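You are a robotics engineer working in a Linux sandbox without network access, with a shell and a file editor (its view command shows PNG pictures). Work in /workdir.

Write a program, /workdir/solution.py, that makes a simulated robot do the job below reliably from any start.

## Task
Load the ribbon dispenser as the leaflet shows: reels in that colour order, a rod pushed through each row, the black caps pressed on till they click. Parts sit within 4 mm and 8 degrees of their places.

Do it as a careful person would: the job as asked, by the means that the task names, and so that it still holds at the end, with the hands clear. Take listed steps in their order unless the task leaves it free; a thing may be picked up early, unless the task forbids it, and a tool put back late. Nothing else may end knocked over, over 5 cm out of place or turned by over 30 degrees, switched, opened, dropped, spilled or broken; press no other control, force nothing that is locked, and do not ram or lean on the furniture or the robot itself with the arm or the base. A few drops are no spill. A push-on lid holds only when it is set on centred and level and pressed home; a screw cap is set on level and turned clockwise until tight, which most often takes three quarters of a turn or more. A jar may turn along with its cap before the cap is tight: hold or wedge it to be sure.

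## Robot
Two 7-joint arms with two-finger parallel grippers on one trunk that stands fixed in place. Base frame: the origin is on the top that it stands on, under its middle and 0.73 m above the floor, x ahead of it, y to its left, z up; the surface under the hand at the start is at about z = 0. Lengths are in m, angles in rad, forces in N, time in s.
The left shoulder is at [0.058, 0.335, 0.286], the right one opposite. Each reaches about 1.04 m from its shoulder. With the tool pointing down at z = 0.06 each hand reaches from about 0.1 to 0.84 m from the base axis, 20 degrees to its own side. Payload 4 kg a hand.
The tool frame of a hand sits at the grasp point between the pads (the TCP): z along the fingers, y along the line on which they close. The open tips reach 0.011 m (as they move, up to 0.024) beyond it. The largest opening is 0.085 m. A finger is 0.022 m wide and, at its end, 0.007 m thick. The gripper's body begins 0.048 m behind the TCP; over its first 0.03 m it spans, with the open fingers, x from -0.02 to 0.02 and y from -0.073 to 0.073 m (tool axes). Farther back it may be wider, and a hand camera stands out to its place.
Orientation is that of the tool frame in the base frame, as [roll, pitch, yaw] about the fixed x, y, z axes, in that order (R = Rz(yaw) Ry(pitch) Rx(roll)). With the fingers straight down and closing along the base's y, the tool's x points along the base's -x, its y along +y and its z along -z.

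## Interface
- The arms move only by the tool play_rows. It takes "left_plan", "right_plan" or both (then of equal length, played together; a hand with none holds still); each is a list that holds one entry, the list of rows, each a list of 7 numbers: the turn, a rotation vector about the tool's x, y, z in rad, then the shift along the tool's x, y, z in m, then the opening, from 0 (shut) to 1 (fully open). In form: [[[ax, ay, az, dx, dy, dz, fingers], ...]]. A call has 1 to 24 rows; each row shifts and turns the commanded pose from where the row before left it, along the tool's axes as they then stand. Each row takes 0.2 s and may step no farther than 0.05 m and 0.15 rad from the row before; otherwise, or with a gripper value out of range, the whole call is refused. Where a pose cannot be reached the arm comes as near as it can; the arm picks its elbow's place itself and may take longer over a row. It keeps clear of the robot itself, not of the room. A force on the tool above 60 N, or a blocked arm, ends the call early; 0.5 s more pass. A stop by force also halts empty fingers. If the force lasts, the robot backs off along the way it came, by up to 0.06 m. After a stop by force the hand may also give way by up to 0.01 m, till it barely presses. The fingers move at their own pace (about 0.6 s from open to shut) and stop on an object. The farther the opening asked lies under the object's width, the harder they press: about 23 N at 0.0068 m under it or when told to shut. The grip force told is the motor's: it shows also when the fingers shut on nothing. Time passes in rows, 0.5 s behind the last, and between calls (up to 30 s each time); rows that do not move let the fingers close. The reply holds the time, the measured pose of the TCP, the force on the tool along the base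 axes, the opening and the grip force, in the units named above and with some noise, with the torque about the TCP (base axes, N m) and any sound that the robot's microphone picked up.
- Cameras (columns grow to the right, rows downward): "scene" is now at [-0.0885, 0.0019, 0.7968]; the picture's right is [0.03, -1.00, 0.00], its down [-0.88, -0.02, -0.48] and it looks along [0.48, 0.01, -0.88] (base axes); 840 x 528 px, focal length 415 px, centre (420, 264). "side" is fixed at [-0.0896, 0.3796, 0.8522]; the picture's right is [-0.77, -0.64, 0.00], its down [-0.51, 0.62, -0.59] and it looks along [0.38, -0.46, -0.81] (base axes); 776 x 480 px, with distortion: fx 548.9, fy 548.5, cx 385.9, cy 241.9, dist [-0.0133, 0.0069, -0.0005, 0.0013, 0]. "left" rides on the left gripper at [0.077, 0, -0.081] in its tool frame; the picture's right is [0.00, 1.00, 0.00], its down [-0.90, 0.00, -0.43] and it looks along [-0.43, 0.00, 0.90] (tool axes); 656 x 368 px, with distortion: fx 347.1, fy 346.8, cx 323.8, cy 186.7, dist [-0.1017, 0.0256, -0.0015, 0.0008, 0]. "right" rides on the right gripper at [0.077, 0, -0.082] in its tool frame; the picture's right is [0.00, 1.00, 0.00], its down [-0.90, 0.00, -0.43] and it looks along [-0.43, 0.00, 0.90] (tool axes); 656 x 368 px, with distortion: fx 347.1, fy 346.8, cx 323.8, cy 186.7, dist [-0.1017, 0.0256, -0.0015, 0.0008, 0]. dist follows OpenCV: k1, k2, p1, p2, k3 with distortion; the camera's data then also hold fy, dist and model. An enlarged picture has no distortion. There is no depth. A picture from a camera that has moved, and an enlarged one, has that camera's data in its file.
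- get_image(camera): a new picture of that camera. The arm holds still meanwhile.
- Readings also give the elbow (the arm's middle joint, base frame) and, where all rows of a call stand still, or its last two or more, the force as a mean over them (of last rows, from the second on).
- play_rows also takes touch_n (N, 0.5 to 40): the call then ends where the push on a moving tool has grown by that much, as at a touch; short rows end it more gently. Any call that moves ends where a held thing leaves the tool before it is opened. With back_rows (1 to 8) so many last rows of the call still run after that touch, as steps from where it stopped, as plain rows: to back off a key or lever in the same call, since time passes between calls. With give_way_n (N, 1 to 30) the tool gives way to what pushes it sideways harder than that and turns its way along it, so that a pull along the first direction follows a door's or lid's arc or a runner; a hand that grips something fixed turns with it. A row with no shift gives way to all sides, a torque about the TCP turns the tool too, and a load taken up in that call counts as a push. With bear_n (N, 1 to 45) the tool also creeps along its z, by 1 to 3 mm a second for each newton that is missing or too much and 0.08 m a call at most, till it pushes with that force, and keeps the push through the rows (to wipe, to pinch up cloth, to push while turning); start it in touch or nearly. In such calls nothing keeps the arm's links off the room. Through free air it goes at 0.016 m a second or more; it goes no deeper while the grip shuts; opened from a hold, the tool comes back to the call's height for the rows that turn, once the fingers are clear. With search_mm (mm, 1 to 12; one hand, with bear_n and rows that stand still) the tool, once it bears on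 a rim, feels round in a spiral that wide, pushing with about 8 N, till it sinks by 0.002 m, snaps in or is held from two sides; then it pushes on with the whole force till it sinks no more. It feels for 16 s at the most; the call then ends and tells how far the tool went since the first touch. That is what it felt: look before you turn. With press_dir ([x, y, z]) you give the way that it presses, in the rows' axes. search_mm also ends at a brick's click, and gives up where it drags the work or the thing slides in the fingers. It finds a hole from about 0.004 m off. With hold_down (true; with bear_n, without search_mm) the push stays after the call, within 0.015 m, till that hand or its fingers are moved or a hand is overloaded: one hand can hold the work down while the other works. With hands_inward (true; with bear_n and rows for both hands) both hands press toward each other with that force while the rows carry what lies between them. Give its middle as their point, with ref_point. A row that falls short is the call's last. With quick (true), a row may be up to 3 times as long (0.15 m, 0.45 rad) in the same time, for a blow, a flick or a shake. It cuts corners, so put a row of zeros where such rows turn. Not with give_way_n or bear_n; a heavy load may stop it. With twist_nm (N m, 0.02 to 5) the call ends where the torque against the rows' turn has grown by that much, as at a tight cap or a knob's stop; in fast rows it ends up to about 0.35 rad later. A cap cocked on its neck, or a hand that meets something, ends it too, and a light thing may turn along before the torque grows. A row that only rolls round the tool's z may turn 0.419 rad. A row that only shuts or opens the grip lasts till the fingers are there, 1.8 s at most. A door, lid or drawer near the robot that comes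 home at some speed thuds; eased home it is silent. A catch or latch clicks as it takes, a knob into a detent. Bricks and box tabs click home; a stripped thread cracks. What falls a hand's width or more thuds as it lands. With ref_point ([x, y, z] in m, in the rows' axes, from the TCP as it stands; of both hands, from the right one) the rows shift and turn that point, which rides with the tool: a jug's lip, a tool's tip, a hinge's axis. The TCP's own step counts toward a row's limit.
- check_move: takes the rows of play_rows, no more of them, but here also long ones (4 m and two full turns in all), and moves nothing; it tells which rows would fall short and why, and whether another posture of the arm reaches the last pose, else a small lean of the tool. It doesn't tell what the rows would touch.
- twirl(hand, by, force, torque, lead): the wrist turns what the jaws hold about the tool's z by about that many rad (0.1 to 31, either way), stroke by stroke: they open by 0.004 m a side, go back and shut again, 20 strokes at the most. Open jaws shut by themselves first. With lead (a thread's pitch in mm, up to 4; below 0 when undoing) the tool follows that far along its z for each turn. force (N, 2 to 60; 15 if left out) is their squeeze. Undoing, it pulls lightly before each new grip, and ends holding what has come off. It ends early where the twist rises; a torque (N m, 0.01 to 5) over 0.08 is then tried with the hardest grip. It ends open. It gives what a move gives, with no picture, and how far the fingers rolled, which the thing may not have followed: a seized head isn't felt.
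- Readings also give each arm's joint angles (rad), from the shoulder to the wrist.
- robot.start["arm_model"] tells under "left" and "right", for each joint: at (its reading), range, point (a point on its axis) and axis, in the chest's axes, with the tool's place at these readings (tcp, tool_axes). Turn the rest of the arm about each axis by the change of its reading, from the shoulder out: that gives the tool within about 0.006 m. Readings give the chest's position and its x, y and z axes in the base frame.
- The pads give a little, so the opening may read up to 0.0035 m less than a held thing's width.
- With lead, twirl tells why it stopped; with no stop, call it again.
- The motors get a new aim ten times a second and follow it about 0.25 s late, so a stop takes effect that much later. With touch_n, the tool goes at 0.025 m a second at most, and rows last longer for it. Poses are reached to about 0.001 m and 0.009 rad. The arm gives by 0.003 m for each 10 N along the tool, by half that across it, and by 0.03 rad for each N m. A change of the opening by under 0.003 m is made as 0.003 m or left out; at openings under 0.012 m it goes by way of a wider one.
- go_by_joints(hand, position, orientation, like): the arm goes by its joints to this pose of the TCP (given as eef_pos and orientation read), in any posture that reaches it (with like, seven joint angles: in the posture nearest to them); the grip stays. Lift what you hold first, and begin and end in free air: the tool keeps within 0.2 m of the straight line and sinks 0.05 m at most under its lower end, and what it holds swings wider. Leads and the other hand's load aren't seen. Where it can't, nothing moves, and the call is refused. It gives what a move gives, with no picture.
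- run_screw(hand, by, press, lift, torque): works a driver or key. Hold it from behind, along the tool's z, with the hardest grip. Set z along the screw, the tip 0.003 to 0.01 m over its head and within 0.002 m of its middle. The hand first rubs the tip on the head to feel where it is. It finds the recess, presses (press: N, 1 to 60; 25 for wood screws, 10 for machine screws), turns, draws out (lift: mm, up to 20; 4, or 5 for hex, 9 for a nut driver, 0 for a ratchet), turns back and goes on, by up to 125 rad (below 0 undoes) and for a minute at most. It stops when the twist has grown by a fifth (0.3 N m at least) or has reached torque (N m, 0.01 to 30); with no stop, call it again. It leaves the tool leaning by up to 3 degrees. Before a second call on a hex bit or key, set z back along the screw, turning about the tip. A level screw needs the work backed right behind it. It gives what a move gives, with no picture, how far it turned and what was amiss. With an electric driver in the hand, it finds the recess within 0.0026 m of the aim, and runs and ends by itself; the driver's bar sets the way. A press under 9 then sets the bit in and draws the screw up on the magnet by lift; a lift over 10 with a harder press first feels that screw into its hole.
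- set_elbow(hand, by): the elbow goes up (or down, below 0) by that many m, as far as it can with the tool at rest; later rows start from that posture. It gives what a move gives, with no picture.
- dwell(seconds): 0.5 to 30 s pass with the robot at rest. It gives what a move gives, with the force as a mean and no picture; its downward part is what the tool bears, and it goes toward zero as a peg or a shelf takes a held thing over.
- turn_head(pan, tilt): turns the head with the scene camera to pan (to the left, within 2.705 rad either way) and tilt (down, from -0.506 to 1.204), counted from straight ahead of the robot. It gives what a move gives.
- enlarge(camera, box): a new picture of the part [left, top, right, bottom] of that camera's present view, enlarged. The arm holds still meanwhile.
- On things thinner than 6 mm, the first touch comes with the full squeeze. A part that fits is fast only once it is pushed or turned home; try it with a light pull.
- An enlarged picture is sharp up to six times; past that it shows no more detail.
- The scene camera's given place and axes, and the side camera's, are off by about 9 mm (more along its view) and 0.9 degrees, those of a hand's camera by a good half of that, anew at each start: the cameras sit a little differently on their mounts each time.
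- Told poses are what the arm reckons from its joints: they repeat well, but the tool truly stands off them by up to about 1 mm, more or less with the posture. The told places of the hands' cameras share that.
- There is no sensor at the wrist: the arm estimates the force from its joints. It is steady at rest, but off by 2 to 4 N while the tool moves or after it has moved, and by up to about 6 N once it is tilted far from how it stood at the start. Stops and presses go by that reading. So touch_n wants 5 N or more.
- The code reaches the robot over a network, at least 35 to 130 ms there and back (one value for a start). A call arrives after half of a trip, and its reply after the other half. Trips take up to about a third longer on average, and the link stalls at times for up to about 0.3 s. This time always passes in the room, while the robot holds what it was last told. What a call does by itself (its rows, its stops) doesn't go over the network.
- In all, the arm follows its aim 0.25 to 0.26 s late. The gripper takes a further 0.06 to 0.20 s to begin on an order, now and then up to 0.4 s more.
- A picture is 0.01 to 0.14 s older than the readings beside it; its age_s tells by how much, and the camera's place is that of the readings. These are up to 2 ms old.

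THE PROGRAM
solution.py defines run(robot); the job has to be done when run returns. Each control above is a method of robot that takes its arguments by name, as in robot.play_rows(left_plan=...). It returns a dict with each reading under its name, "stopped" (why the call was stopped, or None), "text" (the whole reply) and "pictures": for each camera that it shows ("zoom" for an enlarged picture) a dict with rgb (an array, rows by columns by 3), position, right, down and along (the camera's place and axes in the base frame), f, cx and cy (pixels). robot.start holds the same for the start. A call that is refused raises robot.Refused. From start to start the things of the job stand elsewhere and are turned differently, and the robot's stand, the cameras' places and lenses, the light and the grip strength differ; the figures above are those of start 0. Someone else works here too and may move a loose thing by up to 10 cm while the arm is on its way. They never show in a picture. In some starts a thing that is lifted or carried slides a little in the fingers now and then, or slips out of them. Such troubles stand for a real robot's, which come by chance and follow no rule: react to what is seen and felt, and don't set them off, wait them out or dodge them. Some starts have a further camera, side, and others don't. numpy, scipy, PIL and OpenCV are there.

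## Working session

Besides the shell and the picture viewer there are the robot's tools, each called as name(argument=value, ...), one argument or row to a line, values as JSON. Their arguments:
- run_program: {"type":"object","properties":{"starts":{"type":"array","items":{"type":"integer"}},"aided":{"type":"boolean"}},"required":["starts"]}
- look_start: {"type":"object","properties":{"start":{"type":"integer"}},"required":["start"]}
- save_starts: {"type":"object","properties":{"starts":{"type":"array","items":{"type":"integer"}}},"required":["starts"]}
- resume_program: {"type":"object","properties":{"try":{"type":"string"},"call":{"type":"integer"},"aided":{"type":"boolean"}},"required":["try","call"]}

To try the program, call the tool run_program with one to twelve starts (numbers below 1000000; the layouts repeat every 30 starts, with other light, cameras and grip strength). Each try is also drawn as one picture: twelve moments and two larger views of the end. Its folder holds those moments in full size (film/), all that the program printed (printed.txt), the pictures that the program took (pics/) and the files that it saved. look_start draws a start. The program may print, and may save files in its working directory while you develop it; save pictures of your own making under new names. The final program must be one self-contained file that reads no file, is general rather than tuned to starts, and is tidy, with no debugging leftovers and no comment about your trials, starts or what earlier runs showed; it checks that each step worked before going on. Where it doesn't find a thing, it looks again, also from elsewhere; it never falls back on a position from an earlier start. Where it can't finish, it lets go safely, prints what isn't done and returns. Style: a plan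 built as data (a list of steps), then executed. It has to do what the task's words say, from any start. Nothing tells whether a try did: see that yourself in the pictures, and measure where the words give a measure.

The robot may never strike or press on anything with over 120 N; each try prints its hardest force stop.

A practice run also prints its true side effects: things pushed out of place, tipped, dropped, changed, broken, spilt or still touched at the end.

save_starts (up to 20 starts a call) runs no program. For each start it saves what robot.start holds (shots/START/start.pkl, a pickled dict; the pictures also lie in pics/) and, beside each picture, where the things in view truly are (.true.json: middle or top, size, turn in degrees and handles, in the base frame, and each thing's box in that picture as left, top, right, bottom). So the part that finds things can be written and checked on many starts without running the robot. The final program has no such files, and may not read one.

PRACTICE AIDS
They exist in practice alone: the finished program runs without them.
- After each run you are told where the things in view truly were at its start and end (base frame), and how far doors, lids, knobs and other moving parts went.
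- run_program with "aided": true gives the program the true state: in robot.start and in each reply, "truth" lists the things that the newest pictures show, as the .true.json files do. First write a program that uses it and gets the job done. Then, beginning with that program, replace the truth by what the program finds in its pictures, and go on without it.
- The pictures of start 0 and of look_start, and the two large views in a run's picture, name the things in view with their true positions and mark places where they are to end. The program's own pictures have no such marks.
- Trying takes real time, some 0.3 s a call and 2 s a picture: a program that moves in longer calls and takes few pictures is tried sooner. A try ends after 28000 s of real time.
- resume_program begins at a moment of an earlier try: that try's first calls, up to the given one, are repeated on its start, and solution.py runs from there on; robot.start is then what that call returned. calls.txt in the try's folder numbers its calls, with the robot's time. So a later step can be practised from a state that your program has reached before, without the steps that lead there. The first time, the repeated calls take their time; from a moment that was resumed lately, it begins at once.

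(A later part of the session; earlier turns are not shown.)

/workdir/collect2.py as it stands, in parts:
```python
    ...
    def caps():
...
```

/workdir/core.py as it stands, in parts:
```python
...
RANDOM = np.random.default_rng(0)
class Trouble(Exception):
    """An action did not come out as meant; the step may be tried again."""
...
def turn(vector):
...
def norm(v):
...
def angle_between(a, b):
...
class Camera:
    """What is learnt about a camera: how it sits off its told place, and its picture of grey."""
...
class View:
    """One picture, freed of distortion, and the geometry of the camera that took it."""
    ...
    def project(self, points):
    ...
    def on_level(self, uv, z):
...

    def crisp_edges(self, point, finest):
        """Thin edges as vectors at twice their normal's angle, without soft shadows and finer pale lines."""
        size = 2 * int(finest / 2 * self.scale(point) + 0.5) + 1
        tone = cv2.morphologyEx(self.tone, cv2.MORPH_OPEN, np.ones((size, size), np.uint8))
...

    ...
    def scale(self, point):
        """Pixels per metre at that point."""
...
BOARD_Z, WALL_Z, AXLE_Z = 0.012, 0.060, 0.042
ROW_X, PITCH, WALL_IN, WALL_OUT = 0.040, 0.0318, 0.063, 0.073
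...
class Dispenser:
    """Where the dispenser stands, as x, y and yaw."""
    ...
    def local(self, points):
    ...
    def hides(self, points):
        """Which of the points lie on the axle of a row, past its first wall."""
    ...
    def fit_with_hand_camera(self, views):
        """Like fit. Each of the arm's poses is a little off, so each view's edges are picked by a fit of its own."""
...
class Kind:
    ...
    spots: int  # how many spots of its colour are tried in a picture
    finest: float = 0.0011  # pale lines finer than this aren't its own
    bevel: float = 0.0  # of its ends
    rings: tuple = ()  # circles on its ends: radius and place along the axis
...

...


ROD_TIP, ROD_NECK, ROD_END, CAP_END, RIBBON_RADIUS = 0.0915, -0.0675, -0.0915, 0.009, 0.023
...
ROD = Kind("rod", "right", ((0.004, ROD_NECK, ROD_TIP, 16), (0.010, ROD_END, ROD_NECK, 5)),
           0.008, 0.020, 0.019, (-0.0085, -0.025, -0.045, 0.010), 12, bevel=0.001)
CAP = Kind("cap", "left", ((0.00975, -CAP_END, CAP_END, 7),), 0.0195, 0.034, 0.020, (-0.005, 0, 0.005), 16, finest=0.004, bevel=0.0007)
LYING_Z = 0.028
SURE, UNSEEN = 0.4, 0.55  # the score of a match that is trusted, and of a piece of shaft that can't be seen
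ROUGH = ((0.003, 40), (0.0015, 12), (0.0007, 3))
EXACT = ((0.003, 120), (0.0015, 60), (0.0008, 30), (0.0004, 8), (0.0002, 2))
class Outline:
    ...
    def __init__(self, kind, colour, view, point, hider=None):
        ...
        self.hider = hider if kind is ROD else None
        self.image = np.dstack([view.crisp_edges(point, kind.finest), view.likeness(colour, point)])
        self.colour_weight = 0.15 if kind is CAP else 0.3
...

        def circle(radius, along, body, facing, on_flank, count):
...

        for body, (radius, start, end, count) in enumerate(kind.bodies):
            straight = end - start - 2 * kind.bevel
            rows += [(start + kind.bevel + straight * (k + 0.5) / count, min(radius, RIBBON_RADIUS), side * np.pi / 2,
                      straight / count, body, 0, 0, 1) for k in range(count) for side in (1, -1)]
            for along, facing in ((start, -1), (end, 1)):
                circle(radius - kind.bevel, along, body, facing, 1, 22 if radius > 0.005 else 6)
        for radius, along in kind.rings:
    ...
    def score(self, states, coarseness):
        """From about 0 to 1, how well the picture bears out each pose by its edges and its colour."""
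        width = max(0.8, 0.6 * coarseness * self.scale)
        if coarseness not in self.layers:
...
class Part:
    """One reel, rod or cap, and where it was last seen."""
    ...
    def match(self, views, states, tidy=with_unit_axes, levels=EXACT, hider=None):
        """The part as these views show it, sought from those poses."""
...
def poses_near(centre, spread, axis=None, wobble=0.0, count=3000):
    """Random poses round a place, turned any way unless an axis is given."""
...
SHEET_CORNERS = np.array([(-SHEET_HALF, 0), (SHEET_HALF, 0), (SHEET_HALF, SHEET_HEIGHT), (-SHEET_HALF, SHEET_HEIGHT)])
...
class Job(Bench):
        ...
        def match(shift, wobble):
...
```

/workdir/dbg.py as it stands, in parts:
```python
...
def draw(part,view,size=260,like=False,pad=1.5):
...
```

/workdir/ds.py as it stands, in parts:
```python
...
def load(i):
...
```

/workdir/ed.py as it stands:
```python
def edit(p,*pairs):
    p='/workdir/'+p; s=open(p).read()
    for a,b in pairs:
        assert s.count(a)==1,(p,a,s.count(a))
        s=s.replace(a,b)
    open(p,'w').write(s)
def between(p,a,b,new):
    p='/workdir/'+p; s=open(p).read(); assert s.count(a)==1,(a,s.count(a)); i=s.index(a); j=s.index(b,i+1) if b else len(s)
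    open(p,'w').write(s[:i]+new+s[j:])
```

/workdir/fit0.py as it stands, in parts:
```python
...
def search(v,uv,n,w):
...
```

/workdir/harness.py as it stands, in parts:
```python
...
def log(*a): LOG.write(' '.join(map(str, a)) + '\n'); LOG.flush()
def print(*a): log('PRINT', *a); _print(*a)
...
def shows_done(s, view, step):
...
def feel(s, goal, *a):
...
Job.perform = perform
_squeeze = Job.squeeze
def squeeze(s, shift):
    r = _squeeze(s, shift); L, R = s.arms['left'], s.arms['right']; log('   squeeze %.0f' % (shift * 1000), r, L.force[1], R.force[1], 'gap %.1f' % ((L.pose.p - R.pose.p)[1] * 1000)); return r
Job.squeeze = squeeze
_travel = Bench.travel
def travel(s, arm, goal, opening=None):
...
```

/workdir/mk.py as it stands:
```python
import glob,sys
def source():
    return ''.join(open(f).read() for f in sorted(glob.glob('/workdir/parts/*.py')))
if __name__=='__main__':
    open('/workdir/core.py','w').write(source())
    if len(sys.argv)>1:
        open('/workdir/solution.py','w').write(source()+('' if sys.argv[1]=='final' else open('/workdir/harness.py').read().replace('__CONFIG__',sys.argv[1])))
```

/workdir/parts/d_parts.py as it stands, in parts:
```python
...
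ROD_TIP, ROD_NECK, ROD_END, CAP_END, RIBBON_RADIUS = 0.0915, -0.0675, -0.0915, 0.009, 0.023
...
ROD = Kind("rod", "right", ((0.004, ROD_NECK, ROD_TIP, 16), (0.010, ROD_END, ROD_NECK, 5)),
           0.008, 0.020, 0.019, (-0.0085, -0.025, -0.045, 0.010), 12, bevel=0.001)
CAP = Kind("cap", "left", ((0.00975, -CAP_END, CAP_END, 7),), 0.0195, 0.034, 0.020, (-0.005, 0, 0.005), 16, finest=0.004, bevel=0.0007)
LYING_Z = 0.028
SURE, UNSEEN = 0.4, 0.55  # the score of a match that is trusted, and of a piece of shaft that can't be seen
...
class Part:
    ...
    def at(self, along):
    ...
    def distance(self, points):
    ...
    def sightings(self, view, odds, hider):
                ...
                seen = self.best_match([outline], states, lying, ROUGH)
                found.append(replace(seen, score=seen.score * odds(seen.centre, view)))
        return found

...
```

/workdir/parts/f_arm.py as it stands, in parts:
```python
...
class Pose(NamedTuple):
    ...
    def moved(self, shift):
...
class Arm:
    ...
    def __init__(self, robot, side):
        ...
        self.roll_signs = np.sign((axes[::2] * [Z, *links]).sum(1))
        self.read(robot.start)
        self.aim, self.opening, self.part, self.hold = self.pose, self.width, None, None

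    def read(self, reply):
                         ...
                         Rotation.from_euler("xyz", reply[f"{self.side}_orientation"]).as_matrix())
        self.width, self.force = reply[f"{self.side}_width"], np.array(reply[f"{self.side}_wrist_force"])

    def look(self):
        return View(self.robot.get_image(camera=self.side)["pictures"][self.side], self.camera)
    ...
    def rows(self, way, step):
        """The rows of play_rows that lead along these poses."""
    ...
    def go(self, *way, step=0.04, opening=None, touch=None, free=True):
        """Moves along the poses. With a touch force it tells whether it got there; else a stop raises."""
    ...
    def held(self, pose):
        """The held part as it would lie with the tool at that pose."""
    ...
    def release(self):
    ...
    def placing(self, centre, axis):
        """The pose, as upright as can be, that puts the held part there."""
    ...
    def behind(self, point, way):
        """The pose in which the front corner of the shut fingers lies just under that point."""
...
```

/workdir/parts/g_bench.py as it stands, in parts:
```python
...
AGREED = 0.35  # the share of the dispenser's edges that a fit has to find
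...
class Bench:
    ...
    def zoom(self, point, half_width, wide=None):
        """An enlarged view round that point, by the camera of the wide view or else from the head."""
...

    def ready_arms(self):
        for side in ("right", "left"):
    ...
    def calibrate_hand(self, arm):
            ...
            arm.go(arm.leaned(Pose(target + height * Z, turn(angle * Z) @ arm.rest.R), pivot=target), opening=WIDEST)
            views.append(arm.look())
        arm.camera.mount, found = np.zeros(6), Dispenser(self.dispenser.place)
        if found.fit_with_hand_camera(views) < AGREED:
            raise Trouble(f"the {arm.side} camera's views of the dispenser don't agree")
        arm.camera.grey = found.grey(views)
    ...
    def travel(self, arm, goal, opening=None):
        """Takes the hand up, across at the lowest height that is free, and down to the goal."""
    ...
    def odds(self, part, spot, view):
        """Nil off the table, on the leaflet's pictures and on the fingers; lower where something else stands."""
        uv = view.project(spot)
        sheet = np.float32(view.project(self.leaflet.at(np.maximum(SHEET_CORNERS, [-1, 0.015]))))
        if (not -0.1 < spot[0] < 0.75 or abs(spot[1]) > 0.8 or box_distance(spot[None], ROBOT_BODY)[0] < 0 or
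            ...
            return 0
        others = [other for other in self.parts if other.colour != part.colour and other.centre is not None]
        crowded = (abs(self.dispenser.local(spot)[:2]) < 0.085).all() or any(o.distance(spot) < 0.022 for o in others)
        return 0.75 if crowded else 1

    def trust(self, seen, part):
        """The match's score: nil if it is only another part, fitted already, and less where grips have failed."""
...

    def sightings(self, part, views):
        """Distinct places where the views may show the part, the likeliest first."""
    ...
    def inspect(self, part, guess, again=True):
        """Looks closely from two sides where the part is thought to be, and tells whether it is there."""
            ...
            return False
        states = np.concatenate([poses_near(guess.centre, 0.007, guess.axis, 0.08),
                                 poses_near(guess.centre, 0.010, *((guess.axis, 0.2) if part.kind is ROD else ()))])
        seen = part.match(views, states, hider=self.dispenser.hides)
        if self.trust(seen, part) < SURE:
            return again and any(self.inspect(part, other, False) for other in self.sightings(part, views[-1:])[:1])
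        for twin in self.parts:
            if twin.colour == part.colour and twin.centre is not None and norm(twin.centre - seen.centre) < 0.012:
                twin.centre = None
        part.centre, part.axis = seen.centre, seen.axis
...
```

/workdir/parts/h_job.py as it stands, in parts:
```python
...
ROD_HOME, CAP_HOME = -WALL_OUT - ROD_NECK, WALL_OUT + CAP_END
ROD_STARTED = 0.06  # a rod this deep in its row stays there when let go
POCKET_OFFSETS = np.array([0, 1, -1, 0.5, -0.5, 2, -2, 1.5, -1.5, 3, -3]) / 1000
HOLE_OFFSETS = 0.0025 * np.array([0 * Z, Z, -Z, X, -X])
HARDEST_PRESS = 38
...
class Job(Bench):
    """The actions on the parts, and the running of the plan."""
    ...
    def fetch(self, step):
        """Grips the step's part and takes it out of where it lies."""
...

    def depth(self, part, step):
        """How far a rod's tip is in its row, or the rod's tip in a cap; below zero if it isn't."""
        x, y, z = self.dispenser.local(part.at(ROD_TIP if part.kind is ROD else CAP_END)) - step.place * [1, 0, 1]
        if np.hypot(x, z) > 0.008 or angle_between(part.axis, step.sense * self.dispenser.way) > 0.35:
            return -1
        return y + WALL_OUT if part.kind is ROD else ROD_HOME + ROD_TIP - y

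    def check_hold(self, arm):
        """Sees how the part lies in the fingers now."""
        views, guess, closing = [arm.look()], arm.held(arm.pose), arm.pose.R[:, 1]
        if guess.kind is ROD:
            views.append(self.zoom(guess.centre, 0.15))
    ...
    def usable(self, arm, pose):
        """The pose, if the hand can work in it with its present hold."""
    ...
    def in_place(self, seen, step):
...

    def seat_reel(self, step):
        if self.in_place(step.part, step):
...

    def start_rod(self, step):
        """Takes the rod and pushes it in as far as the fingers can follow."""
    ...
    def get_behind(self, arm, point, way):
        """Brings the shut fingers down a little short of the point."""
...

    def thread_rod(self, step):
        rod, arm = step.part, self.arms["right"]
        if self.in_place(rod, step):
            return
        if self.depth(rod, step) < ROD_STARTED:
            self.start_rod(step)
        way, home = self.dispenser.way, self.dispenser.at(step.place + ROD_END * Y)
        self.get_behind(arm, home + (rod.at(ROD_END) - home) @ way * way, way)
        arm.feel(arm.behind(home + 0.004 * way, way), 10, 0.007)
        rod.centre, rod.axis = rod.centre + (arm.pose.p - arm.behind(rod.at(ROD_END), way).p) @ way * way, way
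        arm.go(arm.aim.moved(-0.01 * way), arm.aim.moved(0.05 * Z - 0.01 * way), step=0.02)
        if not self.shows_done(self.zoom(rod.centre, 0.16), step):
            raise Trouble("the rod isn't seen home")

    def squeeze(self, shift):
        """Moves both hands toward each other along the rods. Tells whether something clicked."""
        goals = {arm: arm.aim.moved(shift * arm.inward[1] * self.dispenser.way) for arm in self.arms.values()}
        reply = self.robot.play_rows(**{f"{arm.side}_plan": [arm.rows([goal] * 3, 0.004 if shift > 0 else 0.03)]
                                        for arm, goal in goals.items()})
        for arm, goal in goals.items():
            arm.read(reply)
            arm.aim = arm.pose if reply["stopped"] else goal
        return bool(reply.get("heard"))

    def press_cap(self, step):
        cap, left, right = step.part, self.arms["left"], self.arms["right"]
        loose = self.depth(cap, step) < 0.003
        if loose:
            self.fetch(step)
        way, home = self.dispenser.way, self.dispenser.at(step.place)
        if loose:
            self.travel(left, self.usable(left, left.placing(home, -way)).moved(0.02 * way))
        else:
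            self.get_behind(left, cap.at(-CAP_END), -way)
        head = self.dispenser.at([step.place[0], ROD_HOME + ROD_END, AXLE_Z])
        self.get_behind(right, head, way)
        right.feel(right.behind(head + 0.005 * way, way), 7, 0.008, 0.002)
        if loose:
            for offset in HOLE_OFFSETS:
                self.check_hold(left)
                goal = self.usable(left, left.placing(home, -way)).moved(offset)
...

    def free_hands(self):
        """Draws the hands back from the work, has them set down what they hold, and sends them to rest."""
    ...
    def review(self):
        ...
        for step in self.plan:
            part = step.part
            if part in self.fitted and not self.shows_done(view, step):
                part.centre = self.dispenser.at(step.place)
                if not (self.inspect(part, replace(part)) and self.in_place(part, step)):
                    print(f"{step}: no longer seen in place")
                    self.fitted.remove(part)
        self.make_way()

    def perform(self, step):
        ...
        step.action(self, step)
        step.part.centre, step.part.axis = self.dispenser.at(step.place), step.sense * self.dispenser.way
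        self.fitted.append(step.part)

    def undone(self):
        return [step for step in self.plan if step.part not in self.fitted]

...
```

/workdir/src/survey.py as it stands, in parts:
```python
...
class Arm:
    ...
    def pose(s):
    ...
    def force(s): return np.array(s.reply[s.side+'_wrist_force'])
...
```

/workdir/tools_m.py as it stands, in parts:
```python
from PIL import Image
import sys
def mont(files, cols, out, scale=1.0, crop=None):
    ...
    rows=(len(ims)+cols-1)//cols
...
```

View /workdir/v/a.png

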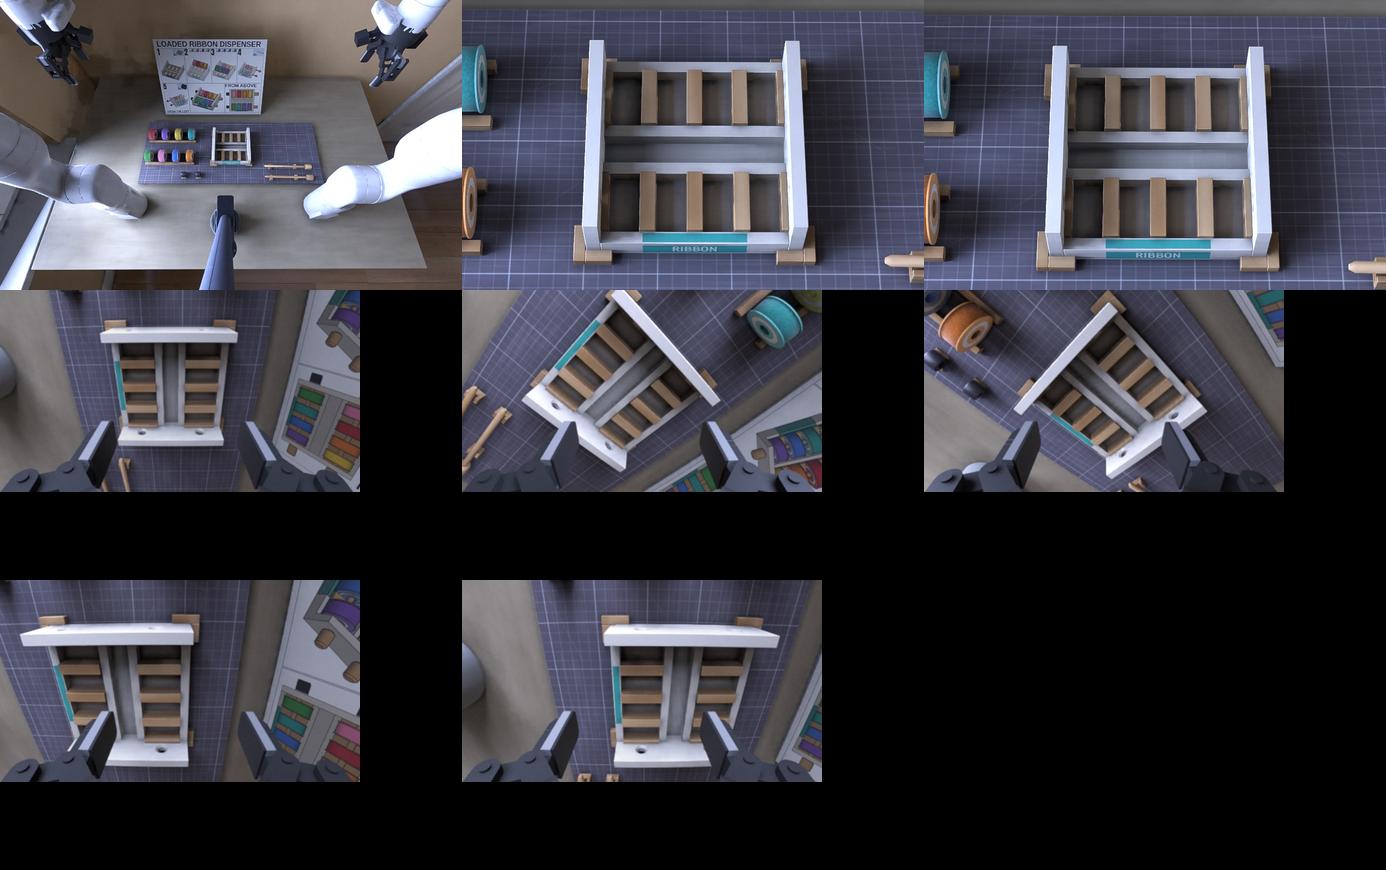

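```bash
cd /workdir && python3 - <<'E'
from ed import *
edit('parts/g_bench.py',("""        arm.camera.mount, found = np.zeros(6), Dispenser(self.dispenser.place)
        if found.fit_with_hand_camera(views) < AGREED:
            raise""","""        trials = []
        for x, y in product((0, 0.025, -0.025), repeat=2):
            arm.camera.mount, trial = np.zeros(6), Dispenser(self.dispenser.place + [x, y, 0])
            trials.append((trial.fit_with_hand_camera(views), trial, arm.camera.mount))
            if trials[-1][0] > 0.6:
                break
        agreement, found, arm.camera.mount = max(trials, key=lambda trial: trial[0])
        if agreement < AGREED:
            raise"""))
E
python3 mk.py; cat > capz.py <<'E'
from dbg import *
def items(tags=None):
    for f in sorted(glob.glob('/workdir/runs/018*/caps.pkl')):
        d=pickle.load(open(f,'rb')); cams={k:Camera(k,*v) for k,v in d['cams'].items()}
        for it in d['items']:
            if tags and it['tag'] not in tags or not it['views']: continue
            vs=[View(p,cams[c]) for p,c in it['views']]; p=it['point'] if it['point'] is not None else it['pose'][0]
            t=min(it['truth'],key=lambda t:norm(t['centre']-p),default=None)
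            yield f[-12:-9],it['tag'],p,vs,t,it
if __name__=='__main__':
    ims=[]
    for n,tag,p,vs,t,it in items(('dropped','hand','cradle','false')):
        if tag=='cradle' and p[1]<it['point'][1]+1 and n not in('t11',): continue
        if tag in('false','hand') and n not in('t11','t20'): continue
        v=vs[-1]; c=v.project(p if tag!='hand' else np.array(t['centre'])); r=.02*v.scale(p); k=100/r
        ims.append(np.clip(255*(cv2.warpAffine(v.rgb,np.array([[k,0,100-k*c[0]],[0,k,100-k*c[1]]]),(200,200))/255)**.75,0,255).astype(np.uint8))
    print(t,v.scale(p),v.size); mont(ims,6,'v/a.png')
E
python3 capz.py
```

```text
{'name': 'black end cap', 'centre': [0.418, 0.512, 0.01], 'size': [0.02, 0.019, 0.018], 'yaw': 25.0, 'tilt': 90, 'foot_top_z': [-0.004, 0.023]} 5875.796545475183 [656 373]
```

View /workdir/v/a.png

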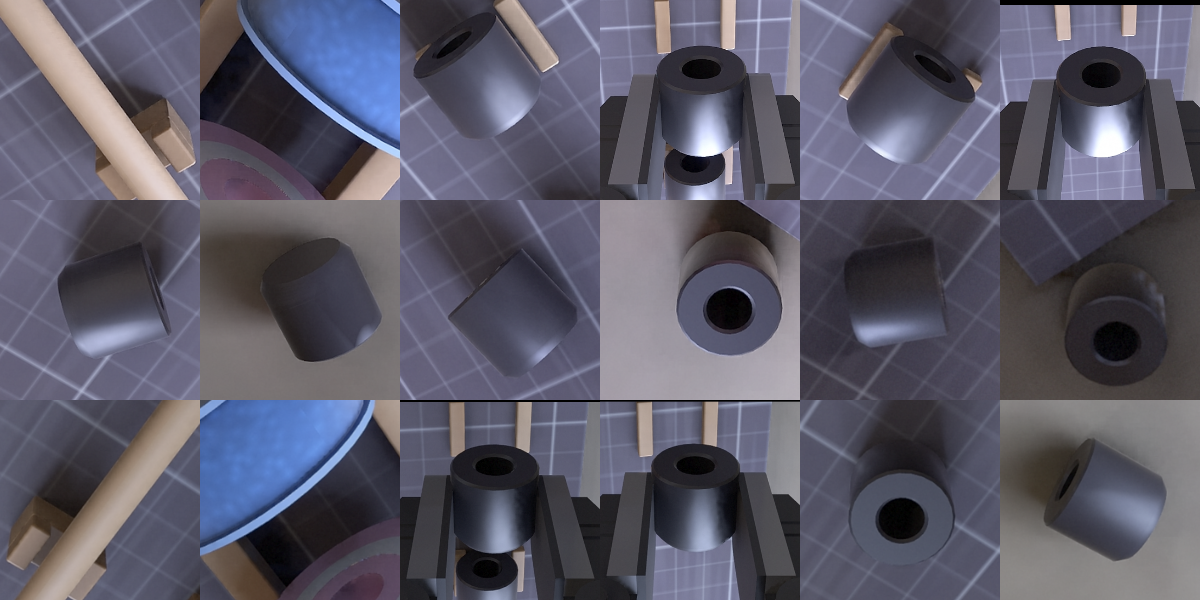

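```bash
cd /workdir && python3 - <<'E'
from ed import *
edit('parts/b_view.py',("def crisp_edges(self, point, finest):","def crisp_edges(self, point, spread):"),
('''without soft shadows and finer pale lines."""
        size = 2 * int(finest / 2 * self.scale(point) + 0.5) + 1''','''without soft shadows and the board's lines.

        Those lines are taken to spread by that many pixels in the picture.
        """
        size = 2 * int(0.00055 * self.scale(point) + spread / 2 + 0.5) + 1'''))
edit('parts/d_parts.py',("view.crisp_edges(point, kind.finest),","view.crisp_edges(point, 4 if kind is CAP else 0),"),
("""    finest: float = 0.0011  # pale lines finer than this aren't its own
    bevel: float = 0.0  # of its ends""","""    bevels: tuple = (0, 0)  # of its ends"""),
("12, bevel=0.001)","12, bevels=(0.001, 0.001))"),("16, finest=0.004, bevel=0.0007)","16,\n           bevels=(0.0015, 0.0005), rings=((0.0042, CAP_END),))"),
("""            straight = end - start - 2 * kind.bevel
            rows += [(start + kind.bevel + straight""","""            straight = end - start - sum(kind.bevels)
            rows += [(start + kind.bevels[0] + straight"""),
("""            for along, facing in ((start, -1), (end, 1)):
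                circle(radius - kind.bevel,""","""            for along, facing, bevel in zip((start, end), (-1, 1), kind.bevels):
                circle(radius - bevel,"""),
("width = max(0.8, 0.6 * coarseness * self.scale)","width = max(0.8, 0.6 * max(coarseness, FINE) * self.scale)"),
("LYING_Z = 0.028\n","LYING_Z = 0.028\nFINE = 0.0004\n"))
E
python3 mk.py; cat > t14.py <<'E'
from dbg import *
import core,capz,sys
DATA=list(capz.items(('dropped','cradle','false','hand')))
def ev(show=False):
    out={}; ims=[]
    for n,tag,p,vs,t,it in DATA:
        c=np.array(t['centre']) if tag!='false' else p; g=c+RANDOM.normal(size=3)*.003
        m=Part(core.CAP,'black').match(vs,poses_near(g,.007,count=6000) if tag!='hand' else poses_near(g,.003,-Y,.15))
        e=(m.centre-c)*1000
        if tag=='dropped':
            ax=turn(np.radians(t['yaw'])*Z)@-Y if t['tilt']>80 else Z; a=np.degrees(angle_between(ax,m.axis))
        else: a=np.degrees(angle_between(-Y,m.axis))
        out.setdefault(tag,[]).append([100*m.score,*e,a,np.degrees(m.axis[2])])
        if tag=='dropped' or tag=='hand' and len(out[tag])<3: ims+=[draw(m,vs[-1],190),draw(m,vs[-1],190,like=True)]
    for k,v in out.items():
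        v=np.array(v); print('  ',k,np.sort(v[:,0]).round().astype(int).tolist(),*([] if k=='false' else ['mean',v[:,1:4].mean(0),'sd',v[:,1:4].std(0),'ang',np.sort(v[:,4])[[len(v)//2,-2,-1]]]))
    if show: mont(ims,6,'v/a.png')
for p in eval(sys.argv[1]):
    print(p); core.FINE=p.pop('fine',.0004); show=p.pop('show',0); core.CAP=replace(CAP,**p); ev(show)
E
(python3 t14.py "[dict(show=1),dict(fine=.0006)]" > o1.txt & python3 t14.py "[dict(bodies=((.01,-.009,.009,7),)),dict(bodies=((.01,-.009,.009,7),),bands=((.01,-.0075),))]" > o2.txt; wait); cat o1.txt o2.txt
```

```text
{'show': 1}
   false [28, 29, 30, 30, 44, 45, 45, 46]
   cradle [55, 59, 61, 63, 63, 64, 65, 72] mean [-0.1  0.6 -1.1] sd [1.1 0.5 0.4] ang [2.3 2.5 2.6]
   hand [56, 57, 60, 60, 61, 62, 65, 68] mean [-0.  -0.6  0.7] sd [0.9 0.5 0.8] ang [2.9 3.3 4. ]
   dropped [45, 48, 52, 53, 57, 58, 59, 62] mean [ 0.2  1.2 -0.9] sd [1.  0.8 0.7] ang [107.8 177.6 179.2]
{'fine': 0.0006}
   false [31, 32, 33, 33, 49, 50, 53, 54]
   cradle [66, 68, 69, 70, 72, 73, 74, 80] mean [-0.1  0.7 -1.3] sd [1.1 0.4 0.4] ang [2.1 2.3 2.4]
   hand [63, 66, 67, 70, 70, 70, 72, 74] mean [-0.  -0.5  0.5] sd [0.9 0.7 0.7] ang [2.8 3.2 4. ]
   dropped [51, 58, 62, 63, 64, 69, 69, 71] mean [ 0.2  1.3 -1.1] sd [1.  0.9 0.6] ang [178.2 178.9 179.2]
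{'bodies': ((0.01, -0.009, 0.009, 7),)}
   false [27, 27, 29, 29, 45, 45, 46, 46]
   cradle [55, 61, 65, 66, 66, 67, 67, 74] mean [-0.2  0.8 -1.8] sd [1.1 0.5 0.5] ang [1.9 2.1 2.5]
   hand [56, 58, 60, 62, 62, 64, 65, 69] mean [-0.1  0.3 -0.7] sd [0.8 0.5 0.7] ang [2.5 2.9 3.4]
   dropped [45, 52, 57, 58, 59, 60, 63, 68] mean [ 0.3  1.  -1.5] sd [1.  0.6 0.5] ang [177.6 178.1 179.6]
{'bodies': ((0.01, -0.009, 0.009, 7),), 'bands': ((0.01, -0.0075),)}
   false [23, 24, 25, 30, 41, 42, 43, 46]
   cradle [54, 61, 61, 61, 62, 63, 64, 71] mean [-0.2  0.8 -1.7] sd [1.1 0.5 0.5] ang [2.  2.4 3.3]
   hand [58, 60, 60, 63, 65, 66, 66, 70] mean [-0.1  0.6 -1. ] sd [0.8 0.6 0.4] ang [2.6 3.1 3.5]
   dropped [43, 50, 51, 52, 53, 59, 60, 63] mean [ 0.2  0.8 -1.4] sd [0.9 0.6 0.5] ang [177.8 178.  179.7]
```

View /workdir/v/a.png

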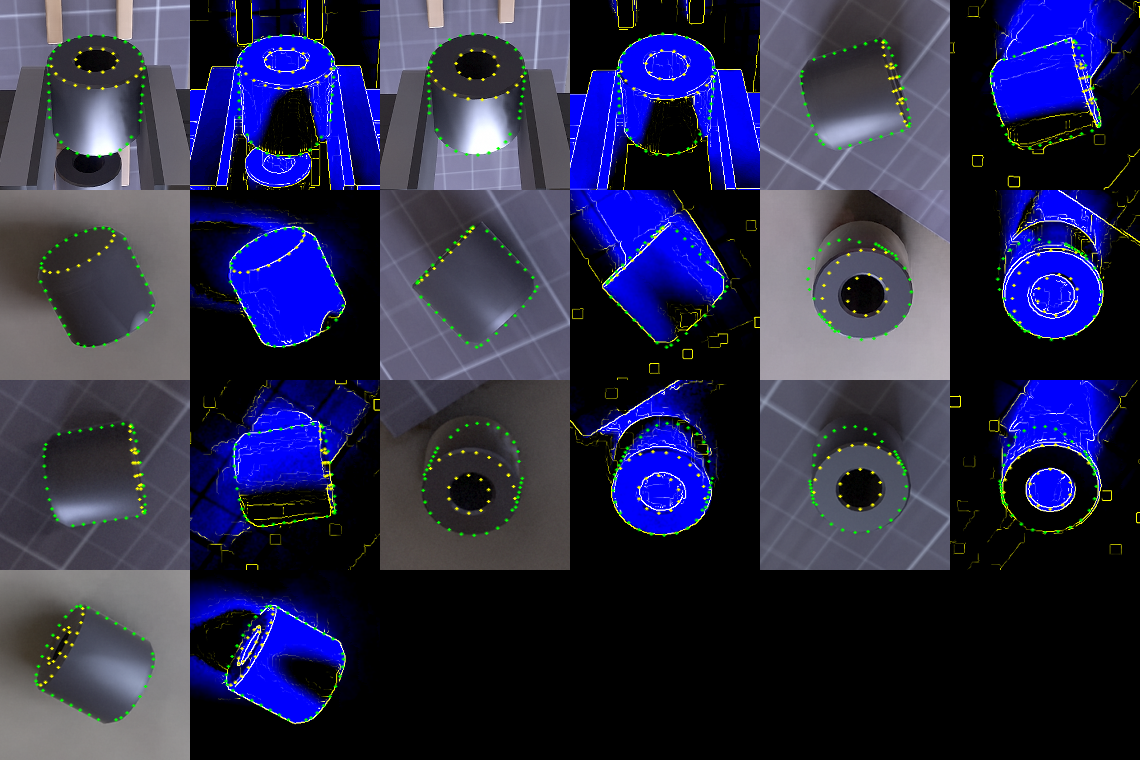

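```bash
cd /workdir && python3 - <<'E'
from ed import *
edit('parts/d_parts.py',("FINE = 0.0004\n",""),("max(coarseness, FINE)","max(coarseness, 0.0004)"),("((0.00975, -CAP_END","((0.0099, -CAP_END"),
("""                found.append(replace(seen, score=seen.score * odds(seen.centre, view)))
""","""                centre = view.on_level(view.project(seen.centre), LYING_Z)
                found.append(replace(seen, centre=centre, score=seen.score * odds(centre, view)))
"""))
edit('parts/f_arm.py',("""        self.read(robot.start)
        self.aim, self.opening, self.part, self.hold = self.pose, self.width, None, None
""","""        self.part, self.hold, self.clicked = None, None, False
        self.read(robot.start)
        self.aim, self.opening = self.pose, self.width
"""),
("""np.array(reply[f"{self.side}_wrist_force"])
""","""np.array(reply[f"{self.side}_wrist_force"])
        self.clicked |= any(sound in str(reply.get("heard")) for sound in ("snap", "click"))
"""))
edit('parts/g_bench.py',
("view.project(self.leaflet.at(np.maximum(SHEET_CORNERS, [-1, 0.015])))","view.project(self.leaflet.at(SHEET_CORNERS))"),
("""        others = [other for other in self.parts if other.colour != part.colour and other.centre is not None]
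        crowded = (abs(self.dispenser.local(spot)[:2]) < 0.085).all() or any(o.distance(spot) < 0.022 for o in others)
""","""        others = [self.leaflet, *(p for p in self.parts if p.colour != part.colour and p.centre is not None)]
        crowded = (abs(self.dispenser.local(spot)[:2]) < 0.085).all() or any(o.distance(spot) < 0.022 for o in others)
"""),
("""    def ready_arms(self):""",'''    def look_at(self, arm, part):
        """A view of the part by the hand's camera, enlarged if it is a cap."""
        return self.zoom(part.centre, 0.055, arm.look()) if part.kind is CAP else arm.look()

    def ready_arms(self):'''),
("""            views.append(arm.look())
        if not views:
            return False
""","""            views.append(self.look_at(arm, guess))
        if not views:
            return False
"""),
("""        if self.trust(seen, part) < SURE:
            return again and any(self.inspect(part, other, False) for other in self.sightings(part, views[-1:])[:1])
        for twin in self.parts:
            if twin.colour == part.colour and twin.centre is not None and norm(twin.centre - seen.centre) < 0.012:
""","""        if self.trust(seen, part) < SURE or self.sunk(seen, part):
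            return again and any(self.inspect(part, other, False) for other in self.sightings(part, [arm.look()])[:1])
        for twin in self.parts:
            if twin.colour == part.colour and twin.centre is not None and seen.distance(twin.centre) < 0.008:
"""),
("""    def sightings(self""",'''    def sunk(self, seen, part):
        """Whether the match lies partly inside the table, the dispenser or a fitted part, as no real part can."""
        points = seen.points()
        points = points[~self.dispenser.hides(points)]
        things = [self.dispenser, *(other for other in self.fitted if other is not part)]
        return min(points[:, 2].min(), *(thing.distance(points).min() for thing in things)) < -0.0045

    def sightings(self'''),
("""poses_near(guess.centre, 0.007, guess.axis, 0.08),
                                 poses_near(guess.centre, 0.010, *((guess.axis, 0.2) if part.kind is ROD else ()))])""",
"""poses_near(guess.centre, 0.007, guess.axis, 0.08),
                                 poses_near(guess.centre, 0.010, *((guess.axis, 0.2) if part.kind is ROD else ()))])"""),
)
between('parts/h_job.py',"    def depth(self, part, step):","    def check_hold",'''    def along_axle(self, part, step):
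        """How far the part lies past its place on the step's axle; None if it isn't on that axle."""
        x, y, z = self.dispenser.local(part.at(ROD_TIP if part.kind is ROD else 0)) - step.place
        return y - (ROD_TIP if part.kind is ROD else 0) if np.hypot(x, z) < 0.009 else None

''')
edit('parts/h_job.py',("views, guess, closing = [arm.look()], arm.held(arm.pose), arm.pose.R[:, 1]\n","guess, closing = arm.held(arm.pose), arm.pose.R[:, 1]\n        views = [self.look_at(arm, guess)]\n"))
between('parts/h_job.py',"    def seat_reel(self, step):","    def start_rod",'''    def note_done(self, step):
        step.part.centre, step.part.axis = self.dispenser.at(step.place), step.sense * self.dispenser.way
        if step.part not in self.fitted:
            self.fitted.append(step.part)

    def confirm(self, step, view):
        if not self.shows_done(view, step):
            raise Trouble(f"the {step.part} isn't seen in its place")

    def seat_reel(self, step):
        """Lowers the reel into its pocket, feeling for it along the row if it lands on a divider."""
        if self.in_place(step.part, step):
            return self.note_done(step)
        arm = self.fetch(step)
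        seat, way = self.dispenser.at(step.place), self.dispenser.way
        self.travel(arm, self.usable(arm, arm.placing(seat, way)).moved(0.055 * Z))
        for offset in POCKET_OFFSETS:
            self.check_hold(arm)
            goal = self.usable(arm, arm.placing(seat, way)).moved(offset * way)
            arm.go(goal.moved(0.022 * Z), step=0.015)
            if arm.feel(goal.moved(-0.002 * Z), 6, 0.006, 0.004):
                arm.release()
                self.note_done(step)
                arm.go(arm.aim.moved(0.055 * Z), step=0.02)
                return self.confirm(step, arm.look())
            arm.go(goal.moved(0.035 * Z), step=0.015)
        raise Trouble(f"the {step.part} won't go into its pocket")

''')
between('parts/h_job.py',"    def thread_rod(self, step):","    def free_hands",'''    def thread_rod(self, step):
        """Starts the rod in its row, and pushes it home by its head with the shut fingers."""
        rod, arm = step.part, self.arms["right"]
        if self.in_place(rod, step):
            return self.note_done(step)
        if not self.depth(rod, step) > ROD_STARTED:
            self.start_rod(step)
        way, home = self.dispenser.way, self.dispenser.at(step.place + ROD_END * Y)
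        self.get_behind(arm, home + (rod.at(ROD_END) - home) @ way * way, way)
        if arm.feel(arm.behind(home + 0.004 * way, way), 10, 0.007):
            self.note_done(step)
        else:
            rod.centre = self.dispenser.at(step.place) + (arm.pose.p - arm.behind(home, way).p) @ way * way
        arm.go(arm.aim.moved(-0.01 * way), arm.aim.moved(0.05 * Z - 0.01 * way), step=0.02)
        self.confirm(step, self.zoom(rod.centre, 0.16))

    def start_cap(self, step):
        """Slips the held cap over the rod's tip, feeling round for it if it doesn't go on."""
        arm, way = self.arms["left"], self.dispenser.way
        for offset in HOLE_OFFSETS:
            self.check_hold(arm)
            goal = self.usable(arm, arm.placing(self.dispenser.at(step.place), -way)).moved(offset)
            arm.go(goal.moved(0.02 * way), step=0.01)
            if arm.feel(goal, 8, 0.008, 0.002):
                return
            arm.go(goal.moved(0.02 * way), step=0.01)
        raise Trouble("the cap won't go onto the rod's tip")

    def close_in(self, shift, step, measured=False):
        """Moves both hands at once toward each other along the rods, from their aims or from where they are."""
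        goals = {arm: (arm.pose if measured else arm.aim).moved(shift * arm.inward[1] * self.dispenser.way)
                 for arm in self.arms.values()}
        plans = {f"{arm.side}_plan": arm.rows([goal] * 3, step) for arm, goal in goals.items()}
        count = max(map(len, plans.values()))
        reply = self.robot.play_rows(**{name: [rows + rows[-1:] * (count - len(rows))] for name, rows in plans.items()})
        for arm, goal in goals.items():
            arm.read(reply)
            arm.aim = arm.pose if reply["stopped"] else goal

    def press_cap(self, step):
        """Presses the cap on till it clicks, while the right hand backs the rod's head."""
        left, right = self.arms["left"], self.arms["right"]
        loose = not self.depth(step.part, step) > 0
        if loose:
            self.fetch(step)
        way, home = self.dispenser.way, self.dispenser.at(step.place)
        if loose:
            self.travel(left, self.usable(left, left.placing(home, -way)).moved(0.02 * way))
        else:
            self.get_behind(left, step.part.centre + CAP_END * way, -way)
        head = self.dispenser.at([step.place[0], ROD_HOME + ROD_END, AXLE_Z])
        self.get_behind(right, head, way)
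        right.feel(right.behind(head + 0.005 * way, way), 7, 0.008, 0.002)
        left.clicked = False
        if loose:
            self.start_cap(step)
        else:
            left.feel(left.behind(home + CAP_END * way, -way), 8, 0.008, 0.002)
        for _ in range(16):
            if left.clicked or left.force @ way > HARDEST_PRESS:
                break
            self.close_in(0.002, 0.004)
        pressed_home = left.clicked or left.force @ way > HARDEST_PRESS
        self.close_in(0, 0.01, measured=True)
        if loose:
            left.release()
        if pressed_home:
            self.note_done(step)
        self.close_in(-0.025, 0.01)
        for arm in (right, left):
            arm.go(arm.aim.moved(0.06 * Z), step=0.02)
        if not pressed_home:
            raise Trouble("the cap didn't click")
        self.confirm(step, self.look_at(left, step.part))

''')
between('parts/h_job.py',"    def along_axle(self","    def check_hold",'''    def depth(self, part, step):
        """How far the tip of a rod is in the step's row, or its rod's tip in a cap; below zero if it isn't."""
        x, y, z = self.dispenser.local(part.at(ROD_TIP) if part.kind is ROD else part.centre) - step.place * [1, 0, 1]
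        if np.hypot(x, z) > 0.01 or y < -WALL_OUT or part.kind is CAP and y < WALL_OUT:
            return -1
        return y + WALL_OUT if part.kind is ROD else ROD_HOME + ROD_TIP + CAP_END - y

''')
edit('parts/h_job.py',
("if not self.depth(rod, step) > ROD_STARTED:","if self.depth(rod, step) < ROD_STARTED:"),("loose = not self.depth(step.part, step) > 0","loose = self.depth(step.part, step) < 0"),
("""            part = step.part
            if part in self.fitted and not self.shows_done(view, step):
                part.centre = self.dispenser.at(step.place)
                if not (self.inspect(part, replace(part)) and self.in_place(part, step)):
                    print(f"{step}: no longer seen in place")
                    self.fitted.remove(part)
""","""            if step.part in self.fitted:
                self.note_done(step)
                if not (self.shows_done(view, step) or
                        self.inspect(step.part, replace(step.part), False) and self.in_place(step.part, step)):
                    print(f"{step}: not in its place after all")
                    self.fitted.remove(step.part)
"""),
("""        step.part.centre, step.part.axis = self.dispenser.at(step.place), step.sense * self.dispenser.way
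        self.fitted.append(step.part)

    def undone""","""
    def undone"""))
edit('harness.py',("""_squeeze = Job.squeeze
def squeeze(s, shift):
    r = _squeeze(s, shift); L, R = s.arms['left'], s.arms['right']; log('   squeeze %.0f' % (shift * 1000), r, L.force[1], R.force[1], 'gap %.1f' % ((L.pose.p - R.pose.p)[1] * 1000)); return r
Job.squeeze = squeeze
""","""_squeeze = Job.close_in
def squeeze(s, shift, *a, **kw):
    _squeeze(s, shift, *a, **kw); L, R = s.arms['left'], s.arms['right']; log('   squeeze %.0f' % (shift * 1000), L.clicked, L.force[1], R.force[1], 'y %.1f %.1f' % (L.pose.p[1] * 1000, R.pose.p[1] * 1000))
Job.close_in = squeeze
"""))
E
python3 mk.py '{}'; python3 -c "import core"; cat > rep.py <<'E'
# one compact line per try from the harness log
import sys,re,glob,numpy as np
for f in sorted(sum((glob.glob(f'/workdir/runs/{a}*/log.txt') for a in sys.argv[1:]),[])):
    L=open(f).read().split('\n'); out=[f.split('/')[-2]]
    def sc(pat): 
        v=[float(m.group(1)) for l in L for m in [re.search(pat+r'.*?score (\d\.\d+)',l)] if m]; return '%d-%d'%(min(v)*100,max(v)*100) if v else '-'
    out+=['insp']+[sc(r'inspect .*? %s '%k) for k in('reel','rod','cap')]+['hold']+[sc(r'check_hold .*? %s '%k) for k in('reel','rod','cap')]
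    d={k:[float(l.split()[-2]) for l in L if 'shows_done' in l and f' {k} ' in l] for k in('reel','rod','cap')}
    out+=['done']+['%d'%(100*min(v)) if v else '-' for v in d.values()]+['F%d'%sum('shows_done' in l and 'False' in l for l in L)]
    out+=['feelF%d'%sum('   feel' in l and 'False' in l for l in L),'fit',*['%d'%(100*float(re.search(r' (\d\.\d\d) ',l).group(1))) for l in L if '   fit ' in l][:4]]
    out+=['snap',*[l.split()[3] for a,l in zip(L,L[1:]) if 'heard snap' in a and 'squeeze' in l],L[-2].replace('END ','')]
    print(*out)
    for l in L:
        if 'TROUBLE' in l or 'stopped' in l and 'stopped None' not in l: print('    ',l.strip()[:210])
E
```

```text
(no output)
```

run_program(
  starts=[1,11,17],
  aided=true,
)

```text
start 1: the program ran to its end; ended at 523 s after 303 calls; force stops 0; side effects: none; picture: runs/019_start1/film.png
truly, at the start (base frame, m): green ribbon reel middle [0.292, 0.346, 0.036], turned 0.0 degrees; teal ribbon reel middle [0.387, 0.19, 0.036], turned 0.0 degrees; blue ribbon reel middle [0.292, 0.242, 0.036], turned 0.0 degrees; purple ribbon reel middle [0.387, 0.294, 0.036], turned 0.0 degrees; wooden rod middle [0.253, -0.188, 0.027], turned -157.0 degrees; pink ribbon reel middle [0.292, 0.294, 0.036], turned 0.0 degrees; red ribbon reel middle [0.387, 0.346, 0.036], turned 0.0 degrees; orange ribbon reel middle [0.292, 0.19, 0.036], turned 0.0 degrees; yellow ribbon reel middle [0.387, 0.242, 0.036], turned 0.0 degrees; wooden rod middle [0.211, -0.188, 0.027], turned -157.0 degrees; black end cap middle [0.222, 0.154, 0.022], turned 0.0 degrees; black end cap middle [0.222, 0.209, 0.022], turned 0.0 degrees; ribbon dispenser middle [0.335, 0.03, 0.036], turned -90.0 degrees; ribbon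 leaflet middle [0.599, -0.017, 0.133], turned -86.0 degrees; ribbon work board middle [0.325, 0.03, 0.013], turned -90.0 degrees
truly, at the end (base frame, m): green ribbon reel middle [0.294, 0.078, 0.042], turned -179.0 degrees; teal ribbon reel middle [0.295, 0.047, 0.042], turned 0.0 degrees; blue ribbon reel middle [0.295, 0.015, 0.042], turned 0.0 degrees; purple ribbon reel middle [0.295, -0.017, 0.042], turned 0.0 degrees; wooden rod middle [0.375, 0.025, 0.041], turned 180.0 degrees; pink ribbon reel middle [0.374, 0.078, 0.042], turned -179.0 degrees; red ribbon reel middle [0.375, 0.047, 0.042], turned 0.0 degrees; orange ribbon reel middle [0.375, 0.015, 0.042], turned 0.0 degrees; yellow ribbon reel middle [0.375, -0.017, 0.042], turned 0.0 degrees; wooden rod middle [0.295, 0.025, 0.041], turned 180.0 degrees; black end cap middle [0.295, 0.114, 0.041], turned 0.0 degrees; black end cap middle [0.375, 0.114, 0.041], turned 0.0 degrees
black cap of the far row: the black cap isn't seen in its place
black cap of the near row: the black cap isn't seen in its place
Done: the dispenser is loaded.

start 11: the program ran to its end; ended at 565 s after 324 calls; force stops 0; side effects: none; picture: runs/019_start11/film.png
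truly, at the start (base frame, m): green ribbon reel middle [0.242, 0.296, 0.036], turned 0.0 degrees; teal ribbon reel middle [0.337, 0.14, 0.036], turned 0.0 degrees; blue ribbon reel middle [0.242, 0.192, 0.036], turned 0.0 degrees; purple ribbon reel middle [0.337, 0.244, 0.036], turned 0.0 degrees; wooden rod middle [0.203, -0.238, 0.027], turned -157.0 degrees; pink ribbon reel middle [0.242, 0.244, 0.036], turned 0.0 degrees; red ribbon reel middle [0.337, 0.296, 0.036], turned 0.0 degrees; orange ribbon reel middle [0.242, 0.14, 0.036], turned 0.0 degrees; yellow ribbon reel middle [0.337, 0.192, 0.036], turned 0.0 degrees; wooden rod middle [0.161, -0.238, 0.027], turned -157.0 degrees; black end cap middle [0.172, 0.104, 0.022], turned 0.0 degrees; black end cap middle [0.172, 0.159, 0.022], turned 0.0 degrees; ribbon leaflet middle [0.532, -0.029, 0.133], turned -89.0 degrees; ribbon dispenser middle [0.285, -0.02, 0.036], turned -90.0 degrees; ribbon work board middle [0.275, -0.02, 0.013], turned -90.0 degrees
truly, at the end (base frame, m): green ribbon reel middle [0.244, 0.028, 0.042], turned -179.0 degrees; teal ribbon reel middle [0.246, -0.003, 0.042], turned 0.0 degrees; blue ribbon reel middle [0.246, -0.035, 0.042], turned 0.0 degrees; purple ribbon reel middle [0.246, -0.067, 0.042], turned 0.0 degrees; wooden rod middle [0.325, -0.025, 0.041], turned 180.0 degrees; pink ribbon reel middle [0.324, 0.029, 0.042], turned -179.0 degrees; red ribbon reel middle [0.326, -0.003, 0.042], turned 0.0 degrees; orange ribbon reel middle [0.326, -0.035, 0.042], turned 0.0 degrees; yellow ribbon reel middle [0.326, -0.067, 0.042], turned 0.0 degrees; wooden rod middle [0.245, -0.025, 0.041], turned 180.0 degrees; black end cap middle [0.325, 0.064, 0.041],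 turned 0.0 degrees; black end cap middle [0.245, 0.064, 0.041], turned 180.0 degrees
black cap of the far row: the black cap isn't seen in its place
black cap of the near row: the black cap needs a better grip
black cap of the near row: the black cap isn't seen in its place
Done: the dispenser is loaded.

start 17: the program ran to its end; ended at 572 s after 342 calls; force stops 1, the hardest at 60 N; side effects: none; picture: runs/019_start17/film.png
truly, at the start (base frame, m): green ribbon reel middle [0.242, 0.296, 0.036], turned 0.0 degrees; teal ribbon reel middle [0.337, 0.14, 0.036], turned 0.0 degrees; blue ribbon reel middle [0.242, 0.192, 0.036], turned 0.0 degrees; purple ribbon reel middle [0.337, 0.244, 0.036], turned 0.0 degrees; wooden rod middle [0.203, -0.238, 0.027], turned -157.0 degrees; pink ribbon reel middle [0.242, 0.244, 0.036], turned 0.0 degrees; red ribbon reel middle [0.337, 0.296, 0.036], turned 0.0 degrees; orange ribbon reel middle [0.242, 0.14, 0.036], turned 0.0 degrees; yellow ribbon reel middle [0.337, 0.192, 0.036], turned 0.0 degrees; wooden rod middle [0.161, -0.238, 0.027], turned -157.0 degrees; black end cap middle [0.172, 0.104, 0.022], turned 0.0 degrees; black end cap middle [0.172, 0.159, 0.022], turned 0.0 degrees; ribbon leaflet middle [0.553, 0.059, 0.133], turned -90.0 degrees; ribbon dispenser middle [0.285, -0.02, 0.036], turned -90.0 degrees; ribbon work board middle [0.275, -0.02, 0.013], turned -90.0 degrees
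truly, at the end (base frame, m): green ribbon reel middle [0.244, 0.029, 0.042], turned -180.0 degrees; teal ribbon reel middle [0.245, -0.003, 0.042], turned 0.0 degrees; blue ribbon reel middle [0.244, -0.035, 0.042], turned 180.0 degrees; purple ribbon reel middle [0.245, -0.067, 0.042], turned 0.0 degrees; wooden rod middle [0.324, -0.024, 0.041], turned -180.0 degrees; pink ribbon reel middle [0.324, 0.029, 0.042], turned -180.0 degrees; red ribbon reel middle [0.325, -0.003, 0.042], turned 0.0 degrees; orange ribbon reel middle [0.325, -0.035, 0.042], turned 0.0 degrees; yellow ribbon reel middle [0.325, -0.066, 0.042], turned 0.0 degrees; wooden rod middle [0.244, -0.026, 0.041], turned 180.0 degrees; black end cap middle [0.324, 0.064, 0.041], turned 0.0 degrees; black end cap middle [0.244, 0.063, 0.041], turned 0.0 degrees
black cap of the far row: the black cap isn't seen in its place
black cap of the near row: the cap didn't click
Done: the dispenser is loaded.
```

```bash
cd /workdir && python3 rep.py 019
```

```text
019_start1 insp 55-63 62-62 59-61 hold 52-62 34-35 53-55 done 39 48 23 F2 feelF0 fit 60 79 73 82 snap 13.5 14.1 calls 303 t 523.0 real 499
019_start11 insp 63-72 61-62 65-72 hold 56-69 34-41 56-59 done 43 44 35 F2 feelF1 fit 69 70 86 74 snap 11.7 16.6 calls 324 t 565.2 real 541
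019_start17 insp 60-68 63-63 49-67 hold 55-65 43-44 48-56 done 42 48 34 F1 feelF0 fit 46 32 28 62 snap 17.3 18.2 calls 342 t 571.9 real 590
     call 300 heard None stopped stopped in row 2 (right hand): the force on the tool passed its limit at 60 N (the readings are from after the stop); the commanded pose is now the measured one
```

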